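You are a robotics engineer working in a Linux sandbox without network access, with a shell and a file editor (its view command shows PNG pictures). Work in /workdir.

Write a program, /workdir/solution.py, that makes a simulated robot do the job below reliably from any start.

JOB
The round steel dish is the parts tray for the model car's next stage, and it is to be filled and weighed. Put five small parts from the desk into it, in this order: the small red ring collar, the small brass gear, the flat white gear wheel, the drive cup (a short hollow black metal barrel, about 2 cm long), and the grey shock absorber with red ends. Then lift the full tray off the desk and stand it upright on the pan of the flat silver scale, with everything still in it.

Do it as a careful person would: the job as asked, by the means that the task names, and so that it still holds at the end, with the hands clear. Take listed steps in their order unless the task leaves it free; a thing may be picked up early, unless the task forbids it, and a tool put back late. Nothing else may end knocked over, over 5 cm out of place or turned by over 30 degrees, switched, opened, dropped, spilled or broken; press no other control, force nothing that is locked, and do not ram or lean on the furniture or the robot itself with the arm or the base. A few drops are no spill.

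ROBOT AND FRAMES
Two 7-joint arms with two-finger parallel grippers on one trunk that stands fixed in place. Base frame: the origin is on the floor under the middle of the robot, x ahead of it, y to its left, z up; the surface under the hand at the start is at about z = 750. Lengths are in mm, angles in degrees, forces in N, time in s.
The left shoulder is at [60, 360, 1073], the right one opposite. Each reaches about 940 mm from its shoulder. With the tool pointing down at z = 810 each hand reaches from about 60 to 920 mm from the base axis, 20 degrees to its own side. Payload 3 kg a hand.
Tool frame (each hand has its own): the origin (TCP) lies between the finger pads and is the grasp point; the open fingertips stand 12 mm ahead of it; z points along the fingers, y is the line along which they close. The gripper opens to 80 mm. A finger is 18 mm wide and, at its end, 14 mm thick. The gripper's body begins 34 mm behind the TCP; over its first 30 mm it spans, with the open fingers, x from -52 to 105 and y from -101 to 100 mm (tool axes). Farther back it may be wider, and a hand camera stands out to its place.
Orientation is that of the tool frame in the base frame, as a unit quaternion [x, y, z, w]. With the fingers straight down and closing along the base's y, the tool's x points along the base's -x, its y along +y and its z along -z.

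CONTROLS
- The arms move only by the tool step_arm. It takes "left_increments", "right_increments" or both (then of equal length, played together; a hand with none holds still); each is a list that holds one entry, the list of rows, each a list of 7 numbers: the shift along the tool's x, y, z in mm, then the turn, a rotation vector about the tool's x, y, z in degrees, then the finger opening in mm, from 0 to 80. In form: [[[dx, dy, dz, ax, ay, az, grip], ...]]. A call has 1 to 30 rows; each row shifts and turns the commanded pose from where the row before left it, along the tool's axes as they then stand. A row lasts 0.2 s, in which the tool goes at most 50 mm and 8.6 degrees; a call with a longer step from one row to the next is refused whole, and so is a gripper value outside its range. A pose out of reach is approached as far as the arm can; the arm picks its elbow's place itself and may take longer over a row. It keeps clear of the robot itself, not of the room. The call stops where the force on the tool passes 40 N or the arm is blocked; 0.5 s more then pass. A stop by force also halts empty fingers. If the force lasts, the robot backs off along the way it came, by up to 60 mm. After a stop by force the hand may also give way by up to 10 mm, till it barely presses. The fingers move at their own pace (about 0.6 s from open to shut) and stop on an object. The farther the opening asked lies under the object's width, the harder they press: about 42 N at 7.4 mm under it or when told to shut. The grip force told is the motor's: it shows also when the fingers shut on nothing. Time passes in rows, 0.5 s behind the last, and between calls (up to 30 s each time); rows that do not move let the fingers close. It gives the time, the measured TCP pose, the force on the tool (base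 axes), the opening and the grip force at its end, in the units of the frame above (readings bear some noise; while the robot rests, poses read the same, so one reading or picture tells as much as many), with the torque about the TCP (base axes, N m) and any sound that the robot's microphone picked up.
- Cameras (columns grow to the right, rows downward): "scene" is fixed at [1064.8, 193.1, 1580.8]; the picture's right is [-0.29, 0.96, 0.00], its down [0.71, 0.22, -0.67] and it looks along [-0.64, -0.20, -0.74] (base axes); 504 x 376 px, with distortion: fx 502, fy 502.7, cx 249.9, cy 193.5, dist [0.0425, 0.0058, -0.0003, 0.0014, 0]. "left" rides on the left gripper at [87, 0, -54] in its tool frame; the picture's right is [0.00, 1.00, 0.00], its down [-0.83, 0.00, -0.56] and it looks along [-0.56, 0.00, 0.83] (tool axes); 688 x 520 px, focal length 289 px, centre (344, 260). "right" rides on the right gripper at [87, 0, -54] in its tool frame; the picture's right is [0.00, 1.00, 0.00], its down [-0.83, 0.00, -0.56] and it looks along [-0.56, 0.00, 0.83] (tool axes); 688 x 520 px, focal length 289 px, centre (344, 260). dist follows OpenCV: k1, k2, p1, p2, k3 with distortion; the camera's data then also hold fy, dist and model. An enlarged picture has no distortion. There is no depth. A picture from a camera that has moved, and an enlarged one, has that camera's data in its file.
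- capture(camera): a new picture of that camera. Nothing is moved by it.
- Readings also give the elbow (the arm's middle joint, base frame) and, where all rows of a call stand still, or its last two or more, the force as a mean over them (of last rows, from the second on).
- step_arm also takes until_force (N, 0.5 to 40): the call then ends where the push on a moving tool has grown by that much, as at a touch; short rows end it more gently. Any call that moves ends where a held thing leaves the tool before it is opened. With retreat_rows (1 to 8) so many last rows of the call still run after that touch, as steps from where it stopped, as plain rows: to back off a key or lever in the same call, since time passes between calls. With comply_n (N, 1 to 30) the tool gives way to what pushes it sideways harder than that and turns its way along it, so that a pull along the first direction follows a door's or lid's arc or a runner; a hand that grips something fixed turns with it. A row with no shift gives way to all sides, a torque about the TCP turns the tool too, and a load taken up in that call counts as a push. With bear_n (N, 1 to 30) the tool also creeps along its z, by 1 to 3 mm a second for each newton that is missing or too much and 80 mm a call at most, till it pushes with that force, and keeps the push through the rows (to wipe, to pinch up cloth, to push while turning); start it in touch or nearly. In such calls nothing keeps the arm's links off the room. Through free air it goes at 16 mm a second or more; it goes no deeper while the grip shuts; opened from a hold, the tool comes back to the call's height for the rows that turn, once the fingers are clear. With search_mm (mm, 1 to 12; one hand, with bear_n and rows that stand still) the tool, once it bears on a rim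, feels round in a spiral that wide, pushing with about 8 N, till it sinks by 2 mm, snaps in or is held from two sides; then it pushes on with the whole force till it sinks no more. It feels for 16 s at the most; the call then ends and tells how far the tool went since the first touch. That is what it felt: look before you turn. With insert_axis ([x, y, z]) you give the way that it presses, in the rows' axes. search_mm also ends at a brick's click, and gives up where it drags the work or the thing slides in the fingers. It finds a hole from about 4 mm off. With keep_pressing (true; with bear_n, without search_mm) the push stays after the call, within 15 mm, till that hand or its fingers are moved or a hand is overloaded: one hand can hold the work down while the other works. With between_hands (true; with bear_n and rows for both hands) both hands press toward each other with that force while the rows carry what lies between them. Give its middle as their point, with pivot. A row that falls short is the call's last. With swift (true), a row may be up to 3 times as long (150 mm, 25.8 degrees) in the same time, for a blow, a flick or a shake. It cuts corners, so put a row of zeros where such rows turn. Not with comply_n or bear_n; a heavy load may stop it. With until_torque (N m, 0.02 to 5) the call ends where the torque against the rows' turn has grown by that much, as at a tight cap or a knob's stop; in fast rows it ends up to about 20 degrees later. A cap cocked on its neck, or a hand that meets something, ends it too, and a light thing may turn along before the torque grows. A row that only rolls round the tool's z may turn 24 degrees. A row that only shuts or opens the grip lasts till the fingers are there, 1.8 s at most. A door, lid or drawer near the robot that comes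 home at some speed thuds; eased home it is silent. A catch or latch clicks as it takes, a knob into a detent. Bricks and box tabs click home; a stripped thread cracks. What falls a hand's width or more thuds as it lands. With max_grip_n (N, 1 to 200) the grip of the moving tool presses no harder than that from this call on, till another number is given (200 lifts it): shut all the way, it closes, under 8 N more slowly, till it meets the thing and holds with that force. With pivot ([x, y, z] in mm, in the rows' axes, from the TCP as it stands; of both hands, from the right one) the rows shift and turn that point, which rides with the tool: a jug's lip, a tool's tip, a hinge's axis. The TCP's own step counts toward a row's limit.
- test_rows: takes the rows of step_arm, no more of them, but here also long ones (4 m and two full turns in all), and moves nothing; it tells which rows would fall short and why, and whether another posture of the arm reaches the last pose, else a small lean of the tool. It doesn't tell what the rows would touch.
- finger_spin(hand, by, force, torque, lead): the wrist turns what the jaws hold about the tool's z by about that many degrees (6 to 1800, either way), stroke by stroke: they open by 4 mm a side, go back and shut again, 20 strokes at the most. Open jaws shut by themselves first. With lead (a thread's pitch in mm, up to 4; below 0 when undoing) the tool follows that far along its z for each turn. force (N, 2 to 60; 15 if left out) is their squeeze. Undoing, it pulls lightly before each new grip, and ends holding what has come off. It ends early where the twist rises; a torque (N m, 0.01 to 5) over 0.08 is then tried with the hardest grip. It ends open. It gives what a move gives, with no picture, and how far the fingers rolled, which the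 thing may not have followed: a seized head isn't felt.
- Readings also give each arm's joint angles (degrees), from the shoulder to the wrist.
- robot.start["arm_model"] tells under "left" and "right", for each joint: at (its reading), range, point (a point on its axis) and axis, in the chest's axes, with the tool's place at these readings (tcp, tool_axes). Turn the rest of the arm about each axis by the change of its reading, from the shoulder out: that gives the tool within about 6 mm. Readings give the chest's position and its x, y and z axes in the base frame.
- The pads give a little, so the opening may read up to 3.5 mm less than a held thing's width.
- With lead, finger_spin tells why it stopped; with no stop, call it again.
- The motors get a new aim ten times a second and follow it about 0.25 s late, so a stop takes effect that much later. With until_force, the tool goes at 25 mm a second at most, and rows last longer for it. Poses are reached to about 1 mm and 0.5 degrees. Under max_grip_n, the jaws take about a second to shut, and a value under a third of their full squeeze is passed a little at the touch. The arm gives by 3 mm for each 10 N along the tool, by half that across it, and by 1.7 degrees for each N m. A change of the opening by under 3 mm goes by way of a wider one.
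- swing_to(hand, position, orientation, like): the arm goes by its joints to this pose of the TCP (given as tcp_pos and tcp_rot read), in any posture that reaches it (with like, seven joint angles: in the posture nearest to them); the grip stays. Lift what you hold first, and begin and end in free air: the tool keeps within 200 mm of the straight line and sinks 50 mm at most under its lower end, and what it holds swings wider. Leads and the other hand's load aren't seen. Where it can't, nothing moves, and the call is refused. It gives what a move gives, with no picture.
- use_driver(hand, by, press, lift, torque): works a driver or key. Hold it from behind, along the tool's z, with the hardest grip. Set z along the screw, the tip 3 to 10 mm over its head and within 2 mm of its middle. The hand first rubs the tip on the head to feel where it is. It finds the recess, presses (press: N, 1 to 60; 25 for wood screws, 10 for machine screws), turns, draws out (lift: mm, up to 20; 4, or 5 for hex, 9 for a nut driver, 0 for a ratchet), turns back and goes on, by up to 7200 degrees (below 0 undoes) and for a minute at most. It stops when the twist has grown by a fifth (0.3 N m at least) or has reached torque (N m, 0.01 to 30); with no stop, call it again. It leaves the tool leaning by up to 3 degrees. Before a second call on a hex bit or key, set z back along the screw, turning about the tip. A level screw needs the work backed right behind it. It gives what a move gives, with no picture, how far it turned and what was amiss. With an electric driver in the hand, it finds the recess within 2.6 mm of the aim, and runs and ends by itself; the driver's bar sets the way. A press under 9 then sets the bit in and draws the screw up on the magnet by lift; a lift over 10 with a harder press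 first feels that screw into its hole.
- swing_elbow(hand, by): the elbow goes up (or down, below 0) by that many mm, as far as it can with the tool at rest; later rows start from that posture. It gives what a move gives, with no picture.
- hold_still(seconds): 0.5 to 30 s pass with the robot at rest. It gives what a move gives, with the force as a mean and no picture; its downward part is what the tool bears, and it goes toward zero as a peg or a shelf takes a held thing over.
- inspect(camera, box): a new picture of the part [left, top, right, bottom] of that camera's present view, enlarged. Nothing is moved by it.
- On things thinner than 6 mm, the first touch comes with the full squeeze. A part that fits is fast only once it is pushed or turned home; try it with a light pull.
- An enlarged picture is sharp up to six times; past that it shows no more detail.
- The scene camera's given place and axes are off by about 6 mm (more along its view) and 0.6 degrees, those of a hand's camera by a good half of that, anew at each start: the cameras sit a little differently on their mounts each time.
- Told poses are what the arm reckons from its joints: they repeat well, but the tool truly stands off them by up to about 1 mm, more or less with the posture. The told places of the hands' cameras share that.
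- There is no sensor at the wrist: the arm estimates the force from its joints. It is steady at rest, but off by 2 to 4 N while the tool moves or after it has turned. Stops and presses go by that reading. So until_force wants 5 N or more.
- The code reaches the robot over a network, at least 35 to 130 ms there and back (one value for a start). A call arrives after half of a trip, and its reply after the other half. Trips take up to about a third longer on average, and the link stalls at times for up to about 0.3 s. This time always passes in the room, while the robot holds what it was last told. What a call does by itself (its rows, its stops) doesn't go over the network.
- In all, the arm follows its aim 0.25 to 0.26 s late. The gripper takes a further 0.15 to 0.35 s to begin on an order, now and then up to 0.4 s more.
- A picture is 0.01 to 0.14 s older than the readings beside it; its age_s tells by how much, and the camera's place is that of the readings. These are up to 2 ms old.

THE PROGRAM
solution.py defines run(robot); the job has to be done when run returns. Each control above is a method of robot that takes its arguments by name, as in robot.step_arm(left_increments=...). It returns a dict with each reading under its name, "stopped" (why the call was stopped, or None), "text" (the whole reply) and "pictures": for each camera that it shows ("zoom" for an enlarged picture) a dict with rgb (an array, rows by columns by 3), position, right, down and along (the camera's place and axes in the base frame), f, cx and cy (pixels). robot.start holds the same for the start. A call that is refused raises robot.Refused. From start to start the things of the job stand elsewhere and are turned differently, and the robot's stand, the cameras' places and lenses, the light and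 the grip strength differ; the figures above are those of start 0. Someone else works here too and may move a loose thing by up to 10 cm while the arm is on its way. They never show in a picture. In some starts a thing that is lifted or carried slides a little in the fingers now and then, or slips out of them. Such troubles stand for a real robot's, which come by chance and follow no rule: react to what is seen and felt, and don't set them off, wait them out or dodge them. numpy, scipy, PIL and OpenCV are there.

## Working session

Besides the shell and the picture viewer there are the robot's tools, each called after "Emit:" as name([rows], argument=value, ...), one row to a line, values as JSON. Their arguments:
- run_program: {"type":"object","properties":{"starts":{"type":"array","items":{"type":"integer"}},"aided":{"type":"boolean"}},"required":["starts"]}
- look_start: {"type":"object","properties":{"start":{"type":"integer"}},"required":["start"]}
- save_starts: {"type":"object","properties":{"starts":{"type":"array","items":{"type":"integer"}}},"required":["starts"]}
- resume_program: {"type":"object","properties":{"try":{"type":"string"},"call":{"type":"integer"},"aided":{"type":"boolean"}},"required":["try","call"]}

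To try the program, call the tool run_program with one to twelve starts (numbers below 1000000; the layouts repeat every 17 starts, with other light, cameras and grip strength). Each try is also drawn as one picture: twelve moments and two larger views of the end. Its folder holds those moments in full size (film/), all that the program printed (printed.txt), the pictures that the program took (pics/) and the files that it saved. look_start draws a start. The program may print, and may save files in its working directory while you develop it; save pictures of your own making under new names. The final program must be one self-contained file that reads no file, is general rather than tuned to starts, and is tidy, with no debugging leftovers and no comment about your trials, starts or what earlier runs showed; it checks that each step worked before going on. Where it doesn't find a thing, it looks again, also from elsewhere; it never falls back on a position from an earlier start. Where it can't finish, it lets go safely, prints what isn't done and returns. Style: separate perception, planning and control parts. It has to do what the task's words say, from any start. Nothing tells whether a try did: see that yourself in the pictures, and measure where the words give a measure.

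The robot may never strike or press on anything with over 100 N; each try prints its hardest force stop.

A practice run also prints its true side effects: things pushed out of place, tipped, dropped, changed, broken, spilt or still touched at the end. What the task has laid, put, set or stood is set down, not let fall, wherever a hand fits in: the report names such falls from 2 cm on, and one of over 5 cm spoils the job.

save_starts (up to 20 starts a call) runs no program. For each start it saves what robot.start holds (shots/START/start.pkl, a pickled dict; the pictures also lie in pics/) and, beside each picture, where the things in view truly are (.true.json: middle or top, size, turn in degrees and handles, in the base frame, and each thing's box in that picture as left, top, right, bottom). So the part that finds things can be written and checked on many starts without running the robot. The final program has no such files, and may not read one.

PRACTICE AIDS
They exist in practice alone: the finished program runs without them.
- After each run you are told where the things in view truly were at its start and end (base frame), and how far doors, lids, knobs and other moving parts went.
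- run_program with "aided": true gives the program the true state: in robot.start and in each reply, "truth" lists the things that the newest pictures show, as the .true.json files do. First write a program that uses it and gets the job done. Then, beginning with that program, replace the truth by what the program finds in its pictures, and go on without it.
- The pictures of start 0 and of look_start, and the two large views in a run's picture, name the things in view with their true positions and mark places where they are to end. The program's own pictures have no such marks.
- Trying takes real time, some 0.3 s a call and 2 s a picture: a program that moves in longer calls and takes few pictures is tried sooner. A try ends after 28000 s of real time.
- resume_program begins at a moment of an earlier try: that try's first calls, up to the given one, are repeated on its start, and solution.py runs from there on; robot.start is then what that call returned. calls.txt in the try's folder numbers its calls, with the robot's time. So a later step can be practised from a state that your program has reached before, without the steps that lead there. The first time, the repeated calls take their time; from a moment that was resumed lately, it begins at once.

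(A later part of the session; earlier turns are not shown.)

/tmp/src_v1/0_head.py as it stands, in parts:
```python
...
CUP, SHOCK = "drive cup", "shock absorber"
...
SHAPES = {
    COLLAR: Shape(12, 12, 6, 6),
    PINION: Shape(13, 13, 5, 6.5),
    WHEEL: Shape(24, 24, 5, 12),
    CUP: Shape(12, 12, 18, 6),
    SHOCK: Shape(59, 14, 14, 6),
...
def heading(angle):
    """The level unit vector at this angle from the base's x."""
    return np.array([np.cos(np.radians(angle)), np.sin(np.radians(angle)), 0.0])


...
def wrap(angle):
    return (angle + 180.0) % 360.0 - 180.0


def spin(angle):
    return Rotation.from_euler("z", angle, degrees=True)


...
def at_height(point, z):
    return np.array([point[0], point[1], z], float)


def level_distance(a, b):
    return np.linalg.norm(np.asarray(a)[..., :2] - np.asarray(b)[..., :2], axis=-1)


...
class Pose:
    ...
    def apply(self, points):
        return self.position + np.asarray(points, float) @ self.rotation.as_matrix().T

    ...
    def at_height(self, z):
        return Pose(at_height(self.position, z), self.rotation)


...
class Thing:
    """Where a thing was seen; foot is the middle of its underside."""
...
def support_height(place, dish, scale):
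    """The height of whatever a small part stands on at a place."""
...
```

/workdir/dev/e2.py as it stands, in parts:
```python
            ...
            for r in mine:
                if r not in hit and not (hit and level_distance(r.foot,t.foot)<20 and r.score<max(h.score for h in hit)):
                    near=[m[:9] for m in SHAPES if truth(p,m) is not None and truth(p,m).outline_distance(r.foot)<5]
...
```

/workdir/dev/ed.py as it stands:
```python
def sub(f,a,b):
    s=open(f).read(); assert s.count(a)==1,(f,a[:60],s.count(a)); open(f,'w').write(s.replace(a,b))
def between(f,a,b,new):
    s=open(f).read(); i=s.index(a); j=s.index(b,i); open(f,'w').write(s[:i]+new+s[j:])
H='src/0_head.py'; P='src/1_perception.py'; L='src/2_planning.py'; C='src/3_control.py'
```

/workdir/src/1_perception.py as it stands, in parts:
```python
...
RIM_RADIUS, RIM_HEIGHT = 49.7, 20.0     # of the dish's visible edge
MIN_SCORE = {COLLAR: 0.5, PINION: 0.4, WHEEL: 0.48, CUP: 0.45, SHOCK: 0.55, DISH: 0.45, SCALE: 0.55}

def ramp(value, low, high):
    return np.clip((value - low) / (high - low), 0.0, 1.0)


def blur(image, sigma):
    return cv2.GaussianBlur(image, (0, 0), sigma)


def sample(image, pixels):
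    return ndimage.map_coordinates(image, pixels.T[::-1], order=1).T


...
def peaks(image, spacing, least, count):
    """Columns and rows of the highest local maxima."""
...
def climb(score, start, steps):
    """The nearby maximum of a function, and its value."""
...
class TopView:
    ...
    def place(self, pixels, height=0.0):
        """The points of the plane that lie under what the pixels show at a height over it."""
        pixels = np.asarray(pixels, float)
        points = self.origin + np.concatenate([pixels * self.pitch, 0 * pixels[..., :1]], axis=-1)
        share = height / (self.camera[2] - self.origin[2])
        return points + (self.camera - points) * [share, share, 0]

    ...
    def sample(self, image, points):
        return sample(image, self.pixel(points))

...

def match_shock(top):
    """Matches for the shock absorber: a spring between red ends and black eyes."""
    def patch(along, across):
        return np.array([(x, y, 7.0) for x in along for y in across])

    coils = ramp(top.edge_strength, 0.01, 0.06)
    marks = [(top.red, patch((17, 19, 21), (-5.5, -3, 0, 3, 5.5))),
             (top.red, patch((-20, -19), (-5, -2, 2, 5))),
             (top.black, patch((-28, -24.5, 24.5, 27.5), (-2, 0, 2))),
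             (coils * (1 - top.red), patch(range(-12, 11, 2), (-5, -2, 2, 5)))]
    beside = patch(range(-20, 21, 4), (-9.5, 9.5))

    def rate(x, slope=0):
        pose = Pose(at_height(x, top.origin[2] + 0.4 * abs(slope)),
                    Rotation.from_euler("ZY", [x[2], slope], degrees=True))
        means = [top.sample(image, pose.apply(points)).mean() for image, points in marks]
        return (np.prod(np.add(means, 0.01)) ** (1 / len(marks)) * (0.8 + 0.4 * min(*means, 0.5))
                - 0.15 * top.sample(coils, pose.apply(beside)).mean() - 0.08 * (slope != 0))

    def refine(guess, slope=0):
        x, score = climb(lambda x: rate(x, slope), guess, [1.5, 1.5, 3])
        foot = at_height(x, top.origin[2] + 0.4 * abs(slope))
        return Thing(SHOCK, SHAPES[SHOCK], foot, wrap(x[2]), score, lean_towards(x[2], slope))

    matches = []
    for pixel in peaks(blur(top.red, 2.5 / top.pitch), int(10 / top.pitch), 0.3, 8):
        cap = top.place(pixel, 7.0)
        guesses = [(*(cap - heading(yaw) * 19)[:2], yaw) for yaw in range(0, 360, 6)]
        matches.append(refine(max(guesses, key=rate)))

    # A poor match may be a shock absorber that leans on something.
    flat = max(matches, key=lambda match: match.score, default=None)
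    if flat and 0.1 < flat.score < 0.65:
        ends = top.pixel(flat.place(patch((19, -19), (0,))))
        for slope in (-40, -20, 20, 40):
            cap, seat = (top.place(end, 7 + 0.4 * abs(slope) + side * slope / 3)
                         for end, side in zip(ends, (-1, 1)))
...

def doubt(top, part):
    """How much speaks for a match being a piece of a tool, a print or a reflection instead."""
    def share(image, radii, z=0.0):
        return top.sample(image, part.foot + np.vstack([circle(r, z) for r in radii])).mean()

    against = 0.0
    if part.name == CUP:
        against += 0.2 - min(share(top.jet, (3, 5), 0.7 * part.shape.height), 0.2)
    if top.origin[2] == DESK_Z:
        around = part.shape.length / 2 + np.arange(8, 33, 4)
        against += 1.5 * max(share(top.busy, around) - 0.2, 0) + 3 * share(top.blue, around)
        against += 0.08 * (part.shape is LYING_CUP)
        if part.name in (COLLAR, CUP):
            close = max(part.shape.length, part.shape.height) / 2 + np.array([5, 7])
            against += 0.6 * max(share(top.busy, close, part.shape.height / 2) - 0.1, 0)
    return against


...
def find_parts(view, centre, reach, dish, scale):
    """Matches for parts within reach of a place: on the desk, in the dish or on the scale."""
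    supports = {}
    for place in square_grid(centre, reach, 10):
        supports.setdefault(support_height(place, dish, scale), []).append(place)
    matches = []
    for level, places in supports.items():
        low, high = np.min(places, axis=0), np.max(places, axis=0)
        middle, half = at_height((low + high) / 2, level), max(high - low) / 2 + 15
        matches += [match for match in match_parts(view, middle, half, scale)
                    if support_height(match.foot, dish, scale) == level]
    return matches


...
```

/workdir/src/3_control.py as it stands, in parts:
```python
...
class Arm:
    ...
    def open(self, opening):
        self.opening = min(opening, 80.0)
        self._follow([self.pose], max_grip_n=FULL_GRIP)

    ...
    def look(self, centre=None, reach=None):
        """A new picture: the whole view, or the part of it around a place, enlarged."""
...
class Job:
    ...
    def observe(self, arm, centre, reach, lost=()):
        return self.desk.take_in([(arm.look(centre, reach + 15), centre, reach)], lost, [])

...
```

View /workdir/view/a1.png

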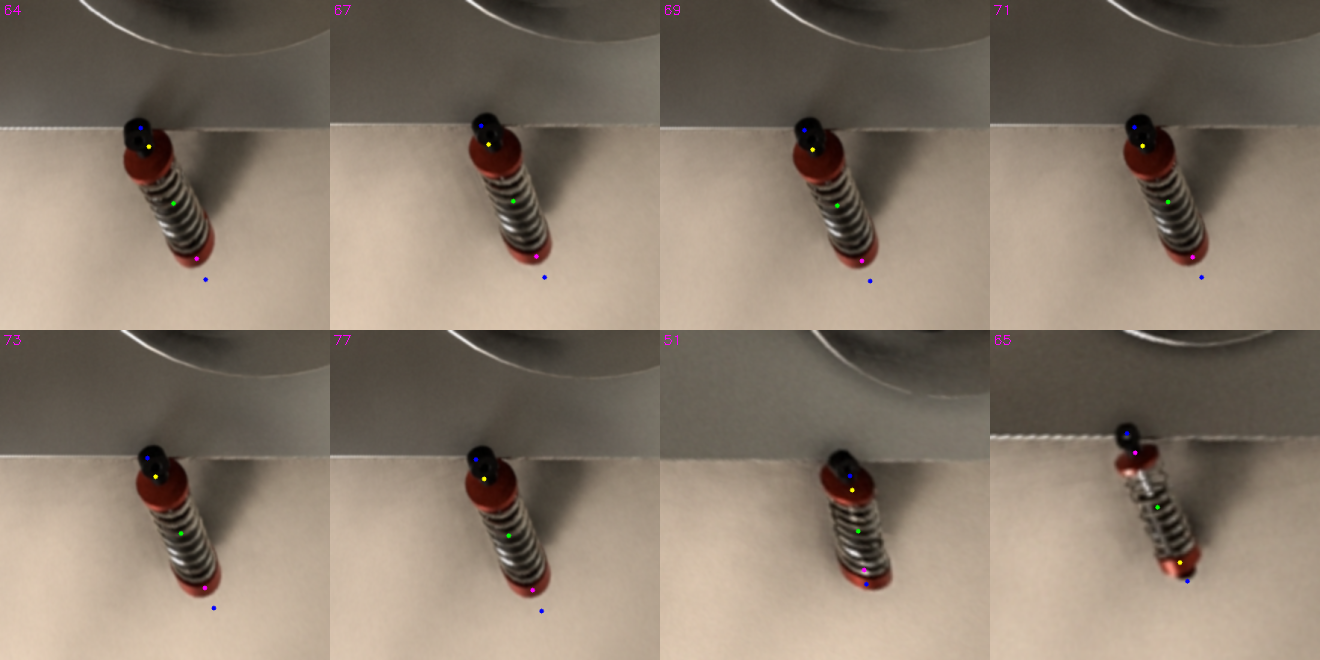

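```bash
cd /workdir && python3 - <<'EOF'
exec(open('dev/ed.py').read())
between(P,"def match_shock(","def doubt(",'''def match_shock(top):
    """Matches for the shock absorber: a spring between red ends and black eyes."""
    def patch(along, across, radius):
        return np.array([(x, y, 7 + 0.6 * np.sqrt(radius ** 2 - y ** 2))
                         for x in along for y in across])

    coils = ramp(top.edge_strength, 0.01, 0.06)
    marks = [(top.red, patch((17, 19, 21), (-5.5, -3, 0, 3, 5.5), 7)),
             (top.red, patch((-20, -19), (-5, -2, 2, 5), 7)),
             (top.black, patch((-28, -24.5, 24.5, 27.5), (-2, 0, 2), 3)),
             (coils * (1 - top.red), patch(range(-12, 11, 2), (-5, -2, 2, 5), 7))]
    beside = patch(range(-20, 21, 4), (-9.5, 9.5), 9.5)

    def rate(x):
        pose = Pose(at_height(x, top.origin[2]), spin(x[2]))
        means = [top.sample(image, pose.apply(points)).mean() for image, points in marks]
        return (np.prod(np.add(means, 0.01)) ** (1 / len(marks)) * (0.8 + 0.4 * min(*means, 0.5))
                - 0.15 * top.sample(coils, pose.apply(beside)).mean())

    matches = []
    for pixel in peaks(blur(top.red, 2.5 / top.pitch), int(10 / top.pitch), 0.3, 8):
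        cap = top.place(pixel, 10.0)
        guesses = [(*(cap - heading(yaw) * 19)[:2], yaw) for yaw in range(0, 360, 6)]
        x, score = climb(rate, max(guesses, key=rate), [1.5, 1.5, 3])
        matches.append(Thing(SHOCK, SHAPES[SHOCK], at_height(x, top.origin[2]), wrap(x[2]), score))
    return matches


''')
sub('dev/e2.py',"if r not in hit and not (hit and level_distance(r.foot,t.foot)<20 and","if r not in hit and not (hit and level_distance(r.foot,t.foot)<(45 if n==SHOCK else 20) and")
EOF
dev/build dev/patch_log.py
export OMP_NUM_THREADS=1; (python3 dev/e2.py parts runs/006* runs/007_start{17,19,20,21} > /tmp/o1 & python3 dev/e2.py parts runs/007_start{22,23,25,27,29,30} >/tmp/o2; wait); cat /tmp/o1 /tmp/o2 | grep -v "^brass\|^white\|FALSE [bw]\|^red colla raised" | sed '/^shock/!s/ sd .* low//'
```

```text
1663 solution.py
drive cup desk 6 med 0.86 0.73 007_20:15 0.78 007_20:21 0.83 007_17:22
drive cup far 10 med 0.82 0.58 007_20:25 0.68 007_19:9 0.75 007_19:16
drive cup raised 23 med 0.79 0.71 006_9:37 0.73 007_17:33 0.74 007_21:26
red colla desk 6 med 0.89 0.88 006_9:12 0.89 007_17:12 0.89 007_20:12
red colla far 9 med 0.81 0.74 007_17:3 0.76 007_19:19 0.77 007_21:3
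shock abs desk 6 med 0.91 sd [1.1 0.7 0.9] max [2.4 1.5 1.3] low 0.85 007_20:24 0.90 007_20:27 0.91 006_9:24
shock abs far 9 med 0.89 sd [1.6 1.5 0.9] max [2.6 2.7 1.7] low 0.73 007_20:25 0.87 007_19:16 0.87 007_19:9
shock abs raised 17 med 0.94 sd [0.6 0.9 1.3] max [1.4 2.2 2.7] low 0.91 007_20:29 0.91 006_1:30 0.92 006_9:31
FALSE drive cup 0.40 007_19:65:606,666,750  | 0.38 007_19:55:605,665,750  | 0.37 007_19:60:605,666,750  | 0.37 007_19:40:605,666,750  |
FALSE shock absorber 0.57 006_1:21:570,42,750 shock abs | 0.17 007_21:2:681,229,750  | 0.16 006_9:23:630,108,754 white gea | 0.15 006_9:12:505,411,750 brass gea |
FALSE red collar 0.46 006_9:15:509,387,750 shock abs | 0.32 007_19:11:614,-30,750 shock abs | 0.32 006_9:12:510,390,750 shock abs | -0.20 007_19:15:821,458,750  |
0.6129555730762596 s per call
drive cup desk 6 med 0.85 0.73 007_22:22 0.82 007_23:32 0.83 007_27:21
drive cup far 20 med 0.52 0.25 007_30:47 0.40 007_30:51 0.42 007_30:74
drive cup raised 26 med 0.77 0.27 007_30:43 0.30 007_30:44 0.62 007_22:27
red colla desk 6 med 0.88 0.73 007_25:12 0.87 007_29:12 0.88 007_22:12
red colla far 23 med 0.81 0.70 007_25:2 0.74 007_22:3 0.77 007_27:3
shock abs desk 15 med 0.83 sd [2.6 0.6 0.7] max [4.6 1.2 2. ] low -1.00 007_30:71 -1.00 007_30:69 -1.00 007_30:67
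shock abs far 22 med 0.79 sd [2.3 1.7 3.8] max [ 4.5  5.1 12.5] low 0.30 007_30:51 0.56 007_30:47 0.65 007_30:68
shock abs raised 15 med 0.96 sd [0.5 0.8 1.3] max [1.  1.3 3.2] low 0.92 007_23:43 0.94 007_30:37 0.95 007_29:28
FALSE drive cup 0.50 007_30:46:682,-36,768 shock abs | 0.49 007_30:68:682,-35,768 shock abs | 0.44 007_30:76:682,-35,768 shock abs | 0.43 007_30:78:682,-36,768 shock abs |
FALSE shock absorber 0.45 007_30:64:690,-8,750 shock abs | 0.41 007_30:67:692,-8,750 shock abs | 0.41 007_30:69:691,-7,750 shock abs | 0.40 007_30:71:691,-8,750 shock abs |
FALSE red collar 0.35 007_30:51:694,-18,750 shock abs | 0.34 007_25:18:518,50,750 shock abs | 0.30 007_30:63:700,4,750 shock abs | 0.27 007_30:75:688,-18,750 shock abs |
0.6001482462060863 s per call
```

```bash
cd /workdir && python3 - <<'EOF'
exec(open('dev/ed.py').read())
sub(P,"SHOCK: 0.55,","SHOCK: 0.35,")
sub(P,"max(high - low) / 2 + 15","max(high - low) / 2 + 25")
sub(P,'''                    if support_height(match.foot, dish, scale) == level]''','''                    if support_height(match.foot, dish, scale) == level
                    and np.abs(match.foot - centre)[:2].max() < reach]''')
sub(C,"arm.look(centre, reach + 15)","arm.look(centre, reach + 25)")
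EOF
dev/build dev/patch_log.py
```

```text
1664 solution.py
```

Emit:
run_program(starts=[19,30,3,9], aided=true)

```text
start 19: the program ran to its end; ended at 244 s after 120 calls; force stops 0; side effects: none; picture: runs/011_start19/film.png
truly, at the start (base frame, mm): red collar middle [714.0, 185.0, 753.0], turned 101.0 degrees; steel parts dish middle [719.0, -43.0, 760.0], turned 80.0 degrees; brass pinion middle [544.0, 308.0, 752.0], turned -106.0 degrees; spur gear middle [532.0, -220.0, 752.0], turned -72.0 degrees; drive cup middle [561.0, -8.0, 759.0], turned -43.0 degrees; model shock absorber middle [606.0, -37.0, 757.0], turned 122.0 degrees; parts scale pan top [748.0, -220.0, 768.0], turned -90.0 degrees; parts scale tare button middle [644.0, -275.0, 769.0], slid to -0.0 (shut 0.0, open 2.0); shock absorber rod middle [584.0, -50.0, 757.0], slid to -0.0 (shut 0.0, open 11.0); parts scale middle [730.0, -220.0, 759.0], turned -90.0 degrees; steel washer middle [697.0, -61.0, 755.0], turned 80.0 degrees; steel washer middle [717.0, -69.0, 755.0], turned 120.0 degrees; small screwdriver middle [835.0, 314.0, 758.0], turned 7.0 degrees
truly, at the end (base frame, mm): red collar middle [737.0, -213.0, 775.0], turned 100.0 degrees; steel parts dish middle [751.0, -220.0, 778.0], turned 79.0 degrees; brass pinion middle [754.0, -195.0, 774.0], turned 163.0 degrees; spur gear middle [741.0, -238.0, 776.0], turned -14.0 degrees; drive cup middle [736.0, -196.0, 781.0], turned -56.0 degrees; model shock absorber middle [768.0, -208.0, 779.0], turned 171.0 degrees; parts scale pan top [748.0, -220.0, 768.0], turned -90.0 degrees; instruction sheet middle [585.0, 700.0, 750.0], its own corners [[473.0, 763.0, 750.0], [488.0, 615.0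, 750.0], [697.0, 637.0, 750.0], [682.0, 785.0, 750.0]], 100% lying open; parts scale tare button middle [644.0, -275.0, 769.0], slid to -0.0 (shut 0.0, open 2.0)
truly, parts that move: parts scale tare button slides from 0 (shut) to 2 (open) mm: -0 at the start, -0 to -0 on the way, -0 at the end; shock absorber rod slides from 0 (shut) to 11 (open) mm: -0 at the start, -0 to 0.1 on the way, -0 at the end; right suspension arm turns from 0 (shut) to 22 (open) degrees: -0 at the start, -0 to -0 on the way, -0 at the end; grub screw turns from 0 (shut) to 400 (open) degrees: 0 at the start, 0 to 0 on the way, 0 at the end
Done: the parts tray stands on the scale with all five parts in it.

start 30: the program ran to its end; ended at 243 s after 121 calls; force stops 0; side effects: none; picture: runs/011_start30/film.png
truly, at the start (base frame, mm): red collar middle [436.0, 418.0, 753.0], turned 130.0 degrees; steel parts dish middle [538.0, 43.0, 760.0], turned -179.0 degrees; brass pinion middle [638.0, 303.0, 752.0], turned -44.0 degrees; spur gear middle [580.0, -255.0, 752.0], turned 10.0 degrees; drive cup middle [473.0, 236.0, 759.0], turned -68.0 degrees; model shock absorber middle [642.0, 232.0, 757.0], turned -28.0 degrees; parts scale pan top [698.0, -120.0, 768.0], turned -90.0 degrees; parts scale middle [680.0, -120.0, 759.0], turned -90.0 degrees; parts scale tare button middle [594.0, -175.0, 769.0], slid to -0.0 (shut 0.0, open 2.0); drive shaft middle [778.0, -290.0, 753.0], turned -94.0 degrees; wheel nut middle [715.0, -365.0, 780.0], turned -70.0 degrees; drive shaft middle [800.0, -290.0, 753.0], turned -84.0 degrees; steel washer middle [560.0, 25.0, 755.0], turned -179.0 degrees; steel washer middle [564.0, 47.0, 755.0], turned -139.0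 degrees; hub carrier middle [718.0, -364.0, 766.0], turned -70.0 degrees; gearbox cover middle [888.0, -82.0, 761.0], turned 176.0 degrees
truly, at the end (base frame, mm): red collar middle [681.0, -117.0, 775.0], turned 153.0 degrees; steel parts dish middle [699.0, -119.0, 778.0], turned -178.0 degrees; brass pinion middle [691.0, -98.0, 774.0], turned -84.0 degrees; spur gear middle [697.0, -138.0, 774.0], turned 50.0 degrees; drive cup middle [675.0, -103.0, 781.0], turned -90.0 degrees; model shock absorber middle [710.0, -98.0, 779.0], turned -169.0 degrees; parts scale pan top [698.0, -120.0, 768.0], turned -90.0 degrees; instruction sheet middle [535.0, 800.0, 750.0], its own corners [[423.0, 863.0, 750.0], [438.0, 715.0, 750.0], [647.0, 737.0, 750.0], [632.0, 885.0, 750.0]], 100% lying open; hub carrier middle [717.0, -411.0, 766.0], turned -120.0 degrees; narrow model wheel middle [725.0, -685.0, 771.0], turned -40.0 degrees
truly, parts that move: parts scale tare button slides from 0 (shut) to 2 (open) mm: -0 at the start, -0 to -0 on the way, -0 at the end; shock absorber rod slides from 0 (shut) to 11 (open) mm: -0 at the start, -0 to 0.1 on the way, -0 at the end; tester switch slides from 0 (shut) to 10 (open) mm: 0 at the start, 0 to 0 on the way, 0 at the end; grub screw turns from 0 (shut) to 400 (open) degrees: 0 at the start, 0 to 0 on the way, 0 at the end
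Done: the parts tray stands on the scale with all five parts in it.

start 3: the program ran to its end; ended at 269 s after 137 calls; force stops 0; side effects: none; picture: runs/011_start3/film.png
truly, at the start (base frame, mm): red collar middle [764.0, 265.0, 753.0], turned 94.0 degrees; steel parts dish middle [711.0, 72.0, 760.0], turned -168.0 degrees; brass pinion middle [624.0, 167.0, 752.0], turned -44.0 degrees; spur gear middle [602.0, -130.0, 752.0], turned 52.0 degrees; drive cup middle [652.0, 184.0, 759.0], turned -11.0 degrees; model shock absorber middle [733.0, -13.0, 757.0], turned 100.0 degrees; parts scale pan top [798.0, -120.0, 768.0], turned -90.0 degrees; parts scale tare button middle [694.0, -175.0, 769.0], slid to -0.0 (shut 0.0, open 2.0); parts scale middle [780.0, -120.0, 759.0], turned -90.0 degrees; shock absorber rod middle [707.0, -17.0, 757.0], slid to -0.0 (shut 0.0, open 11.0); steel washer middle [736.0, 59.0, 755.0], turned -168.0 degrees; steel washer middle [736.0, 80.0, 755.0], turned -128.0 degrees; wheel nut middle [815.0, -365.0, 780.0], turned -70.0 degrees; hub carrier middle [818.0, -364.0, 766.0], turned -70.0 degrees; drive shaft middle [878.0, -290.0, 753.0], turned -94.0 degrees; wheel nut middle [815.0, -410.0, 780.0], turned -120.0 degrees
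truly, at the end (base frame, mm): red collar middle [778.0, -111.0, 775.0], turned 97.0 degrees; steel parts dish middle [797.0, -117.0, 778.0], turned -168.0 degrees; brass pinion middle [795.0, -95.0, 774.0], turned -118.0 degrees; spur gear middle [789.0, -129.0, 774.0], turned -36.0 degrees; drive cup middle [778.0, -97.0, 781.0], turned -41.0 degrees; model shock absorber middle [813.0, -128.0, 779.0], turned 1.0 degrees; parts scale pan top [798.0, -120.0, 768.0], turned -90.0 degrees; instruction sheet middle [635.0, 800.0, 750.0], its own corners [[523.0, 862.0, 750.0], [538.0, 715.0, 750.0], [747.0, 737.0, 750.0], [732.0, 884.0, 750.0]], 100% lying open
truly, parts that move: parts scale tare button slides from 0 (shut) to 2 (open) mm: -0 at the start, -0 to -0 on the way, -0 at the end; shock absorber rod slides from 0 (shut) to 11 (open) mm: -0 at the start, -0 to 8.3 on the way, -0 at the end; right suspension arm turns from 0 (shut) to 22 (open) degrees: -0 at the start, -0 to -0 on the way, -0 at the end; grub screw turns from 0 (shut) to 400 (open) degrees: 0 at the start, 0 to 0 on the way, 0 at the end
Done: the parts tray stands on the scale with all five parts in it.

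start 9: the program ran to its end; ended at 235 s after 121 calls; force stops 0; side effects: none; picture: runs/011_start9/film.png
truly, at the start (base frame, mm): red collar middle [547.0, 447.0, 753.0], turned -81.0 degrees; steel parts dish middle [638.0, 126.0, 760.0], turned -93.0 degrees; brass pinion middle [506.0, 415.0, 752.0], turned -12.0 degrees; spur gear middle [468.0, 152.0, 752.0], turned -34.0 degrees; drive cup middle [478.0, -94.0, 759.0], turned 172.0 degrees; model shock absorber middle [511.0, 361.0, 757.0], turned 5.0 degrees; parts scale pan top [698.0, -120.0, 768.0], turned -90.0 degrees; shock absorber rod middle [509.0, 387.0, 757.0], slid to -0.0 (shut 0.0, open 11.0); parts scale tare button middle [594.0, -175.0, 769.0], slid to -0.0 (shut 0.0, open 2.0); small screwdriver middle [786.0, 414.0, 758.0], turned 7.0 degrees; 3 mm silver hex key middle [762.0, 459.0, 751.0], turned -10.0 degrees; parts scale middle [680.0, -120.0, 759.0], turned -90.0 degrees; steel washer middle [637.0, 152.0, 755.0], turned -53.0 degrees; instruction sheet middle [535.0, 800.0, 750.0], its own corners [[423.0, 862.0, 750.0], [438.0, 715.0, 750.0], [647.0, 737.0, 750.0], [632.0, 884.0, 750.0]], 100% lying open; art brush middle [800.0, 558.0, 755.0], turned -1.0 degrees; art brush middle [815.0, 530.0, 755.0], turned 2.0 degrees
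truly, at the end (base frame, mm): red collar middle [677.0, -119.0, 775.0], turned -84.0 degrees; steel parts dish middle [700.0, -120.0, 778.0], turned -98.0 degrees; brass pinion middle [694.0, -96.0, 775.0], turned -146.0 degrees; spur gear middle [694.0, -139.0, 774.0], turned -111.0 degrees; drive cup middle [677.0, -105.0, 781.0], turned 169.0 degrees; model shock absorber middle [715.0, -123.0, 779.0], turned 7.0 degrees; parts scale pan top [698.0, -120.0, 768.0], turned -90.0 degrees; instruction sheet middle [535.0, 800.0, 750.0], its own corners [[423.0, 862.0, 750.0], [438.0, 715.0, 750.0], [647.0, 737.0, 750.0], [632.0, 884.0, 750.0]], 100% lying open; hub carrier middle [717.0, -412.0, 766.0], turned -120.0 degrees; narrow model wheel middle [725.0, -685.0, 771.0], turned -40.0 degrees
truly, parts that move: shock absorber rod slides from 0 (shut) to 11 (open) mm: -0 at the start, -0 to -0 on the way, -0 at the end; parts scale tare button slides from 0 (shut) to 2 (open) mm: -0 at the start, -0 to -0 on the way, -0 at the end; right suspension arm turns from 0 (shut) to 22 (open) degrees: -0 at the start, -0 to -0 on the way, -0 at the end; grub screw turns from 0 (shut) to 400 (open) degrees: -0 at the start, -0 to -0 on the way, 0 at the end
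Done: the parts tray stands on the scale with all five parts in it.
```

```bash
cd /workdir && dev/sum runs/011*; for r in runs/011*; do echo == $r; dev/lg $r/log.txt | awk '/>> carry_dish/{f=1} /carry_dish ->/{f=0} f' | grep "^[0-9]\|~ parts\|held" | sed 's/ t [0-9.]* n [0-9]*//; s/F \[[^]]*\]//; s/yaw [-0-9.]* lean [0-9]*//; s/parts tray//; s/find_held_dish pic[0-9]*//; s/yaw 0 h 21//; s/\.0//g' | cut -c1-120 | tr '\n' ' ' | sed 's/ \([0-9]* [lr] \[\)/\n\1/g'; echo; done
```

```text
== runs/011_start19: survey+++++weighcscdgrip_rimcarry_dishcscd
== runs/011_start3: survey++++Tpickput_asidesearchcd+weighcscdgrip_rimcarry_dishcscd
== runs/011_start30: survey+++++weighcscdgrip_rimcarry_dishcscd
== runs/011_start9: survey+++++weighcscdgrip_rimcarry_dishcscd
== runs/011_start19
103 r [669.3, -52.3, 778.7]   w 3.4 43.4   ~  [720, -45, 769] tilt 1 yaw 79 [757, 780]   [717.5 -43.7 758.8] -> < [718.9 -46.3 757.6]  s 0.93 tilt [ 1.6 -0.6 -3.8]> (0.3s)
105 r [673.7, -72.3, 779]   w 3.4 43   ~  [724, -65, 769] tilt 1 yaw 78 [757, 781]   [721.9 -63.9 758.9] -> < [722.8 -67.5 758. ]  s 0.93 tilt [ 2.1 0.1 -5.2]> (0.3s)
107 r [672, -71.3, 796.8]   w 3.4 42.9   ~  [722, -64, 787] tilt 1 yaw 79 [776, 798]   [720.1 -62.7 776.6] -> < [721. -65.9 775.8]  s 0.94 tilt [ 1.3 -0. -4.4]> (0.3s)
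109 r [680.4, -110.3, 797.8]   w 3.4 42.6   ~  [731, -104, 788] tilt 1 yaw 78 [776, 799]   [ 728.5 -101.9 777.6] -> < [ 729.9 -104.6 775.9]  s 0.92 tilt [ 2.3 -0.2 -4.3]> (0.4s)
111 r [700.2, -226.1, 797.1]   w 3.4 43.3   ~  [751, -220, 787] tilt 1 yaw 78 [775, 798]
113 r [700.3, -226.6, 788.8]   w 3.4 43.1 feel @12 TOUCH  ~  [751, -220, 779] tilt 1 yaw 78 [768, 790] 
== runs/011_start3
119 r [668.1, 45.8, 779.3]   w 3.6 39.9   ~  [710, 72, 771] tilt 1 yaw -167 [759, 782]   [710.4 70.3 759.2] -> < [710.5 69.9 760.4]  s 0.91 tilt [-0.1 -0.5 -0.2]> (0.2s)
121 r [684.2, 10.1, 779.8]   w 3.6 40   ~  [726, 36, 771] tilt 0 yaw -168 [760, 782]   [726.6 34.5 759.7] -> < [726.7 34.7 760.5]  s 0.90 tilt [ 0.7 -0.4 -0.1]> (0.3s)
123 r [684.8, 11.1, 796.8]   w 3.6 40.5   ~  [727, 37, 788] tilt 1 yaw -168 [777, 800]   [727.3 35.4 776.8] -> < [727.4 35.1 777.9]  s 0.94 tilt [ 0.2 -0.5 -0.3]> (0.3s)
125 r [700.6, -25.5, 796.7]   w 3.6 39.9   ~  [742, 1, 788] tilt 0 yaw -167 [777, 799]   [742.7 -0.8 776.4] -> < [743. -1.3 777.2]  s 0.91 tilt [ 0.8 -0.1 -0.8]> (0.3s)
127 r [755, -142.4, 797.8]   w 3.6 39.5   ~  [797, -116, 790] tilt 1 yaw -168 [778, 801]
129 r [755, -142.8, 787.4]   w 3.6 40.3 feel @16 TOUCH  ~  [797, -117, 779] tilt 1 yaw -168 [768, 791] 
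== runs/011_start30
103 r [505.1, 9.1, 778.8]   w 2.4 34.9   ~  [543, 41, 769] tilt 0 yaw -178 [758, 780]   [542.5 40.5 758.4] -> < [543.7 38.9 758.8]  s 0.86 tilt [ 0.8 0.3 -2.7]> (0.3s)
105 r [512.8, -0.3, 779.6]   w 2.4 34.7   ~  [550, 32, 770] tilt 1 yaw -178 [759, 781]   [550.2 31.2 759.5] -> < [551.5 29.8 759.9]  s 0.87 tilt [ 1.2 0.4 -2.7]> (0.3s)
107 r [512.5, 0.3, 797.2]   w 2.4 34.7   ~  [550, 32, 788] tilt 0 yaw -178 [777, 799]   [550.1 31.7 777.3] -> < [552.1 30.2 777.2]  s 0.87 tilt [ 1.6 0.1 -3.3]> (0.2s)
109 r [547, -33.4, 796.5]   w 2.4 35.5   ~  [585, -1, 786] tilt 0 yaw -178 [775, 798]   [584.4 -1.9 776.2] -> < [585.8 -3.6 776.4]  s 0.88 tilt [ 1.1 0.6 -3. ]> (0.3s)
111 r [660.3, -151.5, 797.6]   w 2.4 35.3   ~  [698, -119, 788] tilt 0 yaw -178 [777, 799]
113 r [659.7, -152.1, 788.5]   w 2.4 35 feel @13 TOUCH  ~  [698, -120, 779] tilt 0 yaw -178 [768, 790] 
== runs/011_start9
103 r [602.6, 93.4, 779.4]   w 3.5 29.4   ~  [642, 124, 769] tilt 1 yaw -98 [758, 780]   [640.2 124.7 759.3] -> < [642.6 121.9 759.4]  s 0.90 tilt [ 1.2 0.5 -4.9]> (0.3s)
105 r [624, 5.6, 778.6]   w 3.5 28.7   ~  [663, 36, 768] tilt 1 yaw -98 [756, 780]   [661.4 37.1 758.4] -> < [663.9 34.5 758.1]  s 0.87 tilt [ 1.9 0.9 -5. ]> (0.3s)
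107 r [623.9, 5.1, 796.8]   w 3.5 29   ~  [662, 36, 787] tilt 1 yaw -97 [775, 798]   [661.2 36.7 776.6] -> < [664. 34. 776.1]  s 0.88 tilt [ 1.7 0.5 -5.2]> (0.4s)
109 r [632.3, -33.1, 797.1]   w 3.5 29.1   ~  [671, -3, 787] tilt 1 yaw -98 [775, 798]   [669.9 -1.8 776.9] -> < [672.3 -4.8 776.6]  s 0.88 tilt [ 1.2 0.7 -5.1]> (0.4s)
111 r [660.3, -150, 796.9]   w 3.5 28.8   ~  [699, -119, 787] tilt 1 yaw -98 [775, 799]
113 r [660.4, -150.7, 788.8]   w 3.5 28.7 feel @13 TOUCH  ~  [699, -120, 779] tilt 1 yaw -98 [768, 790] 
```

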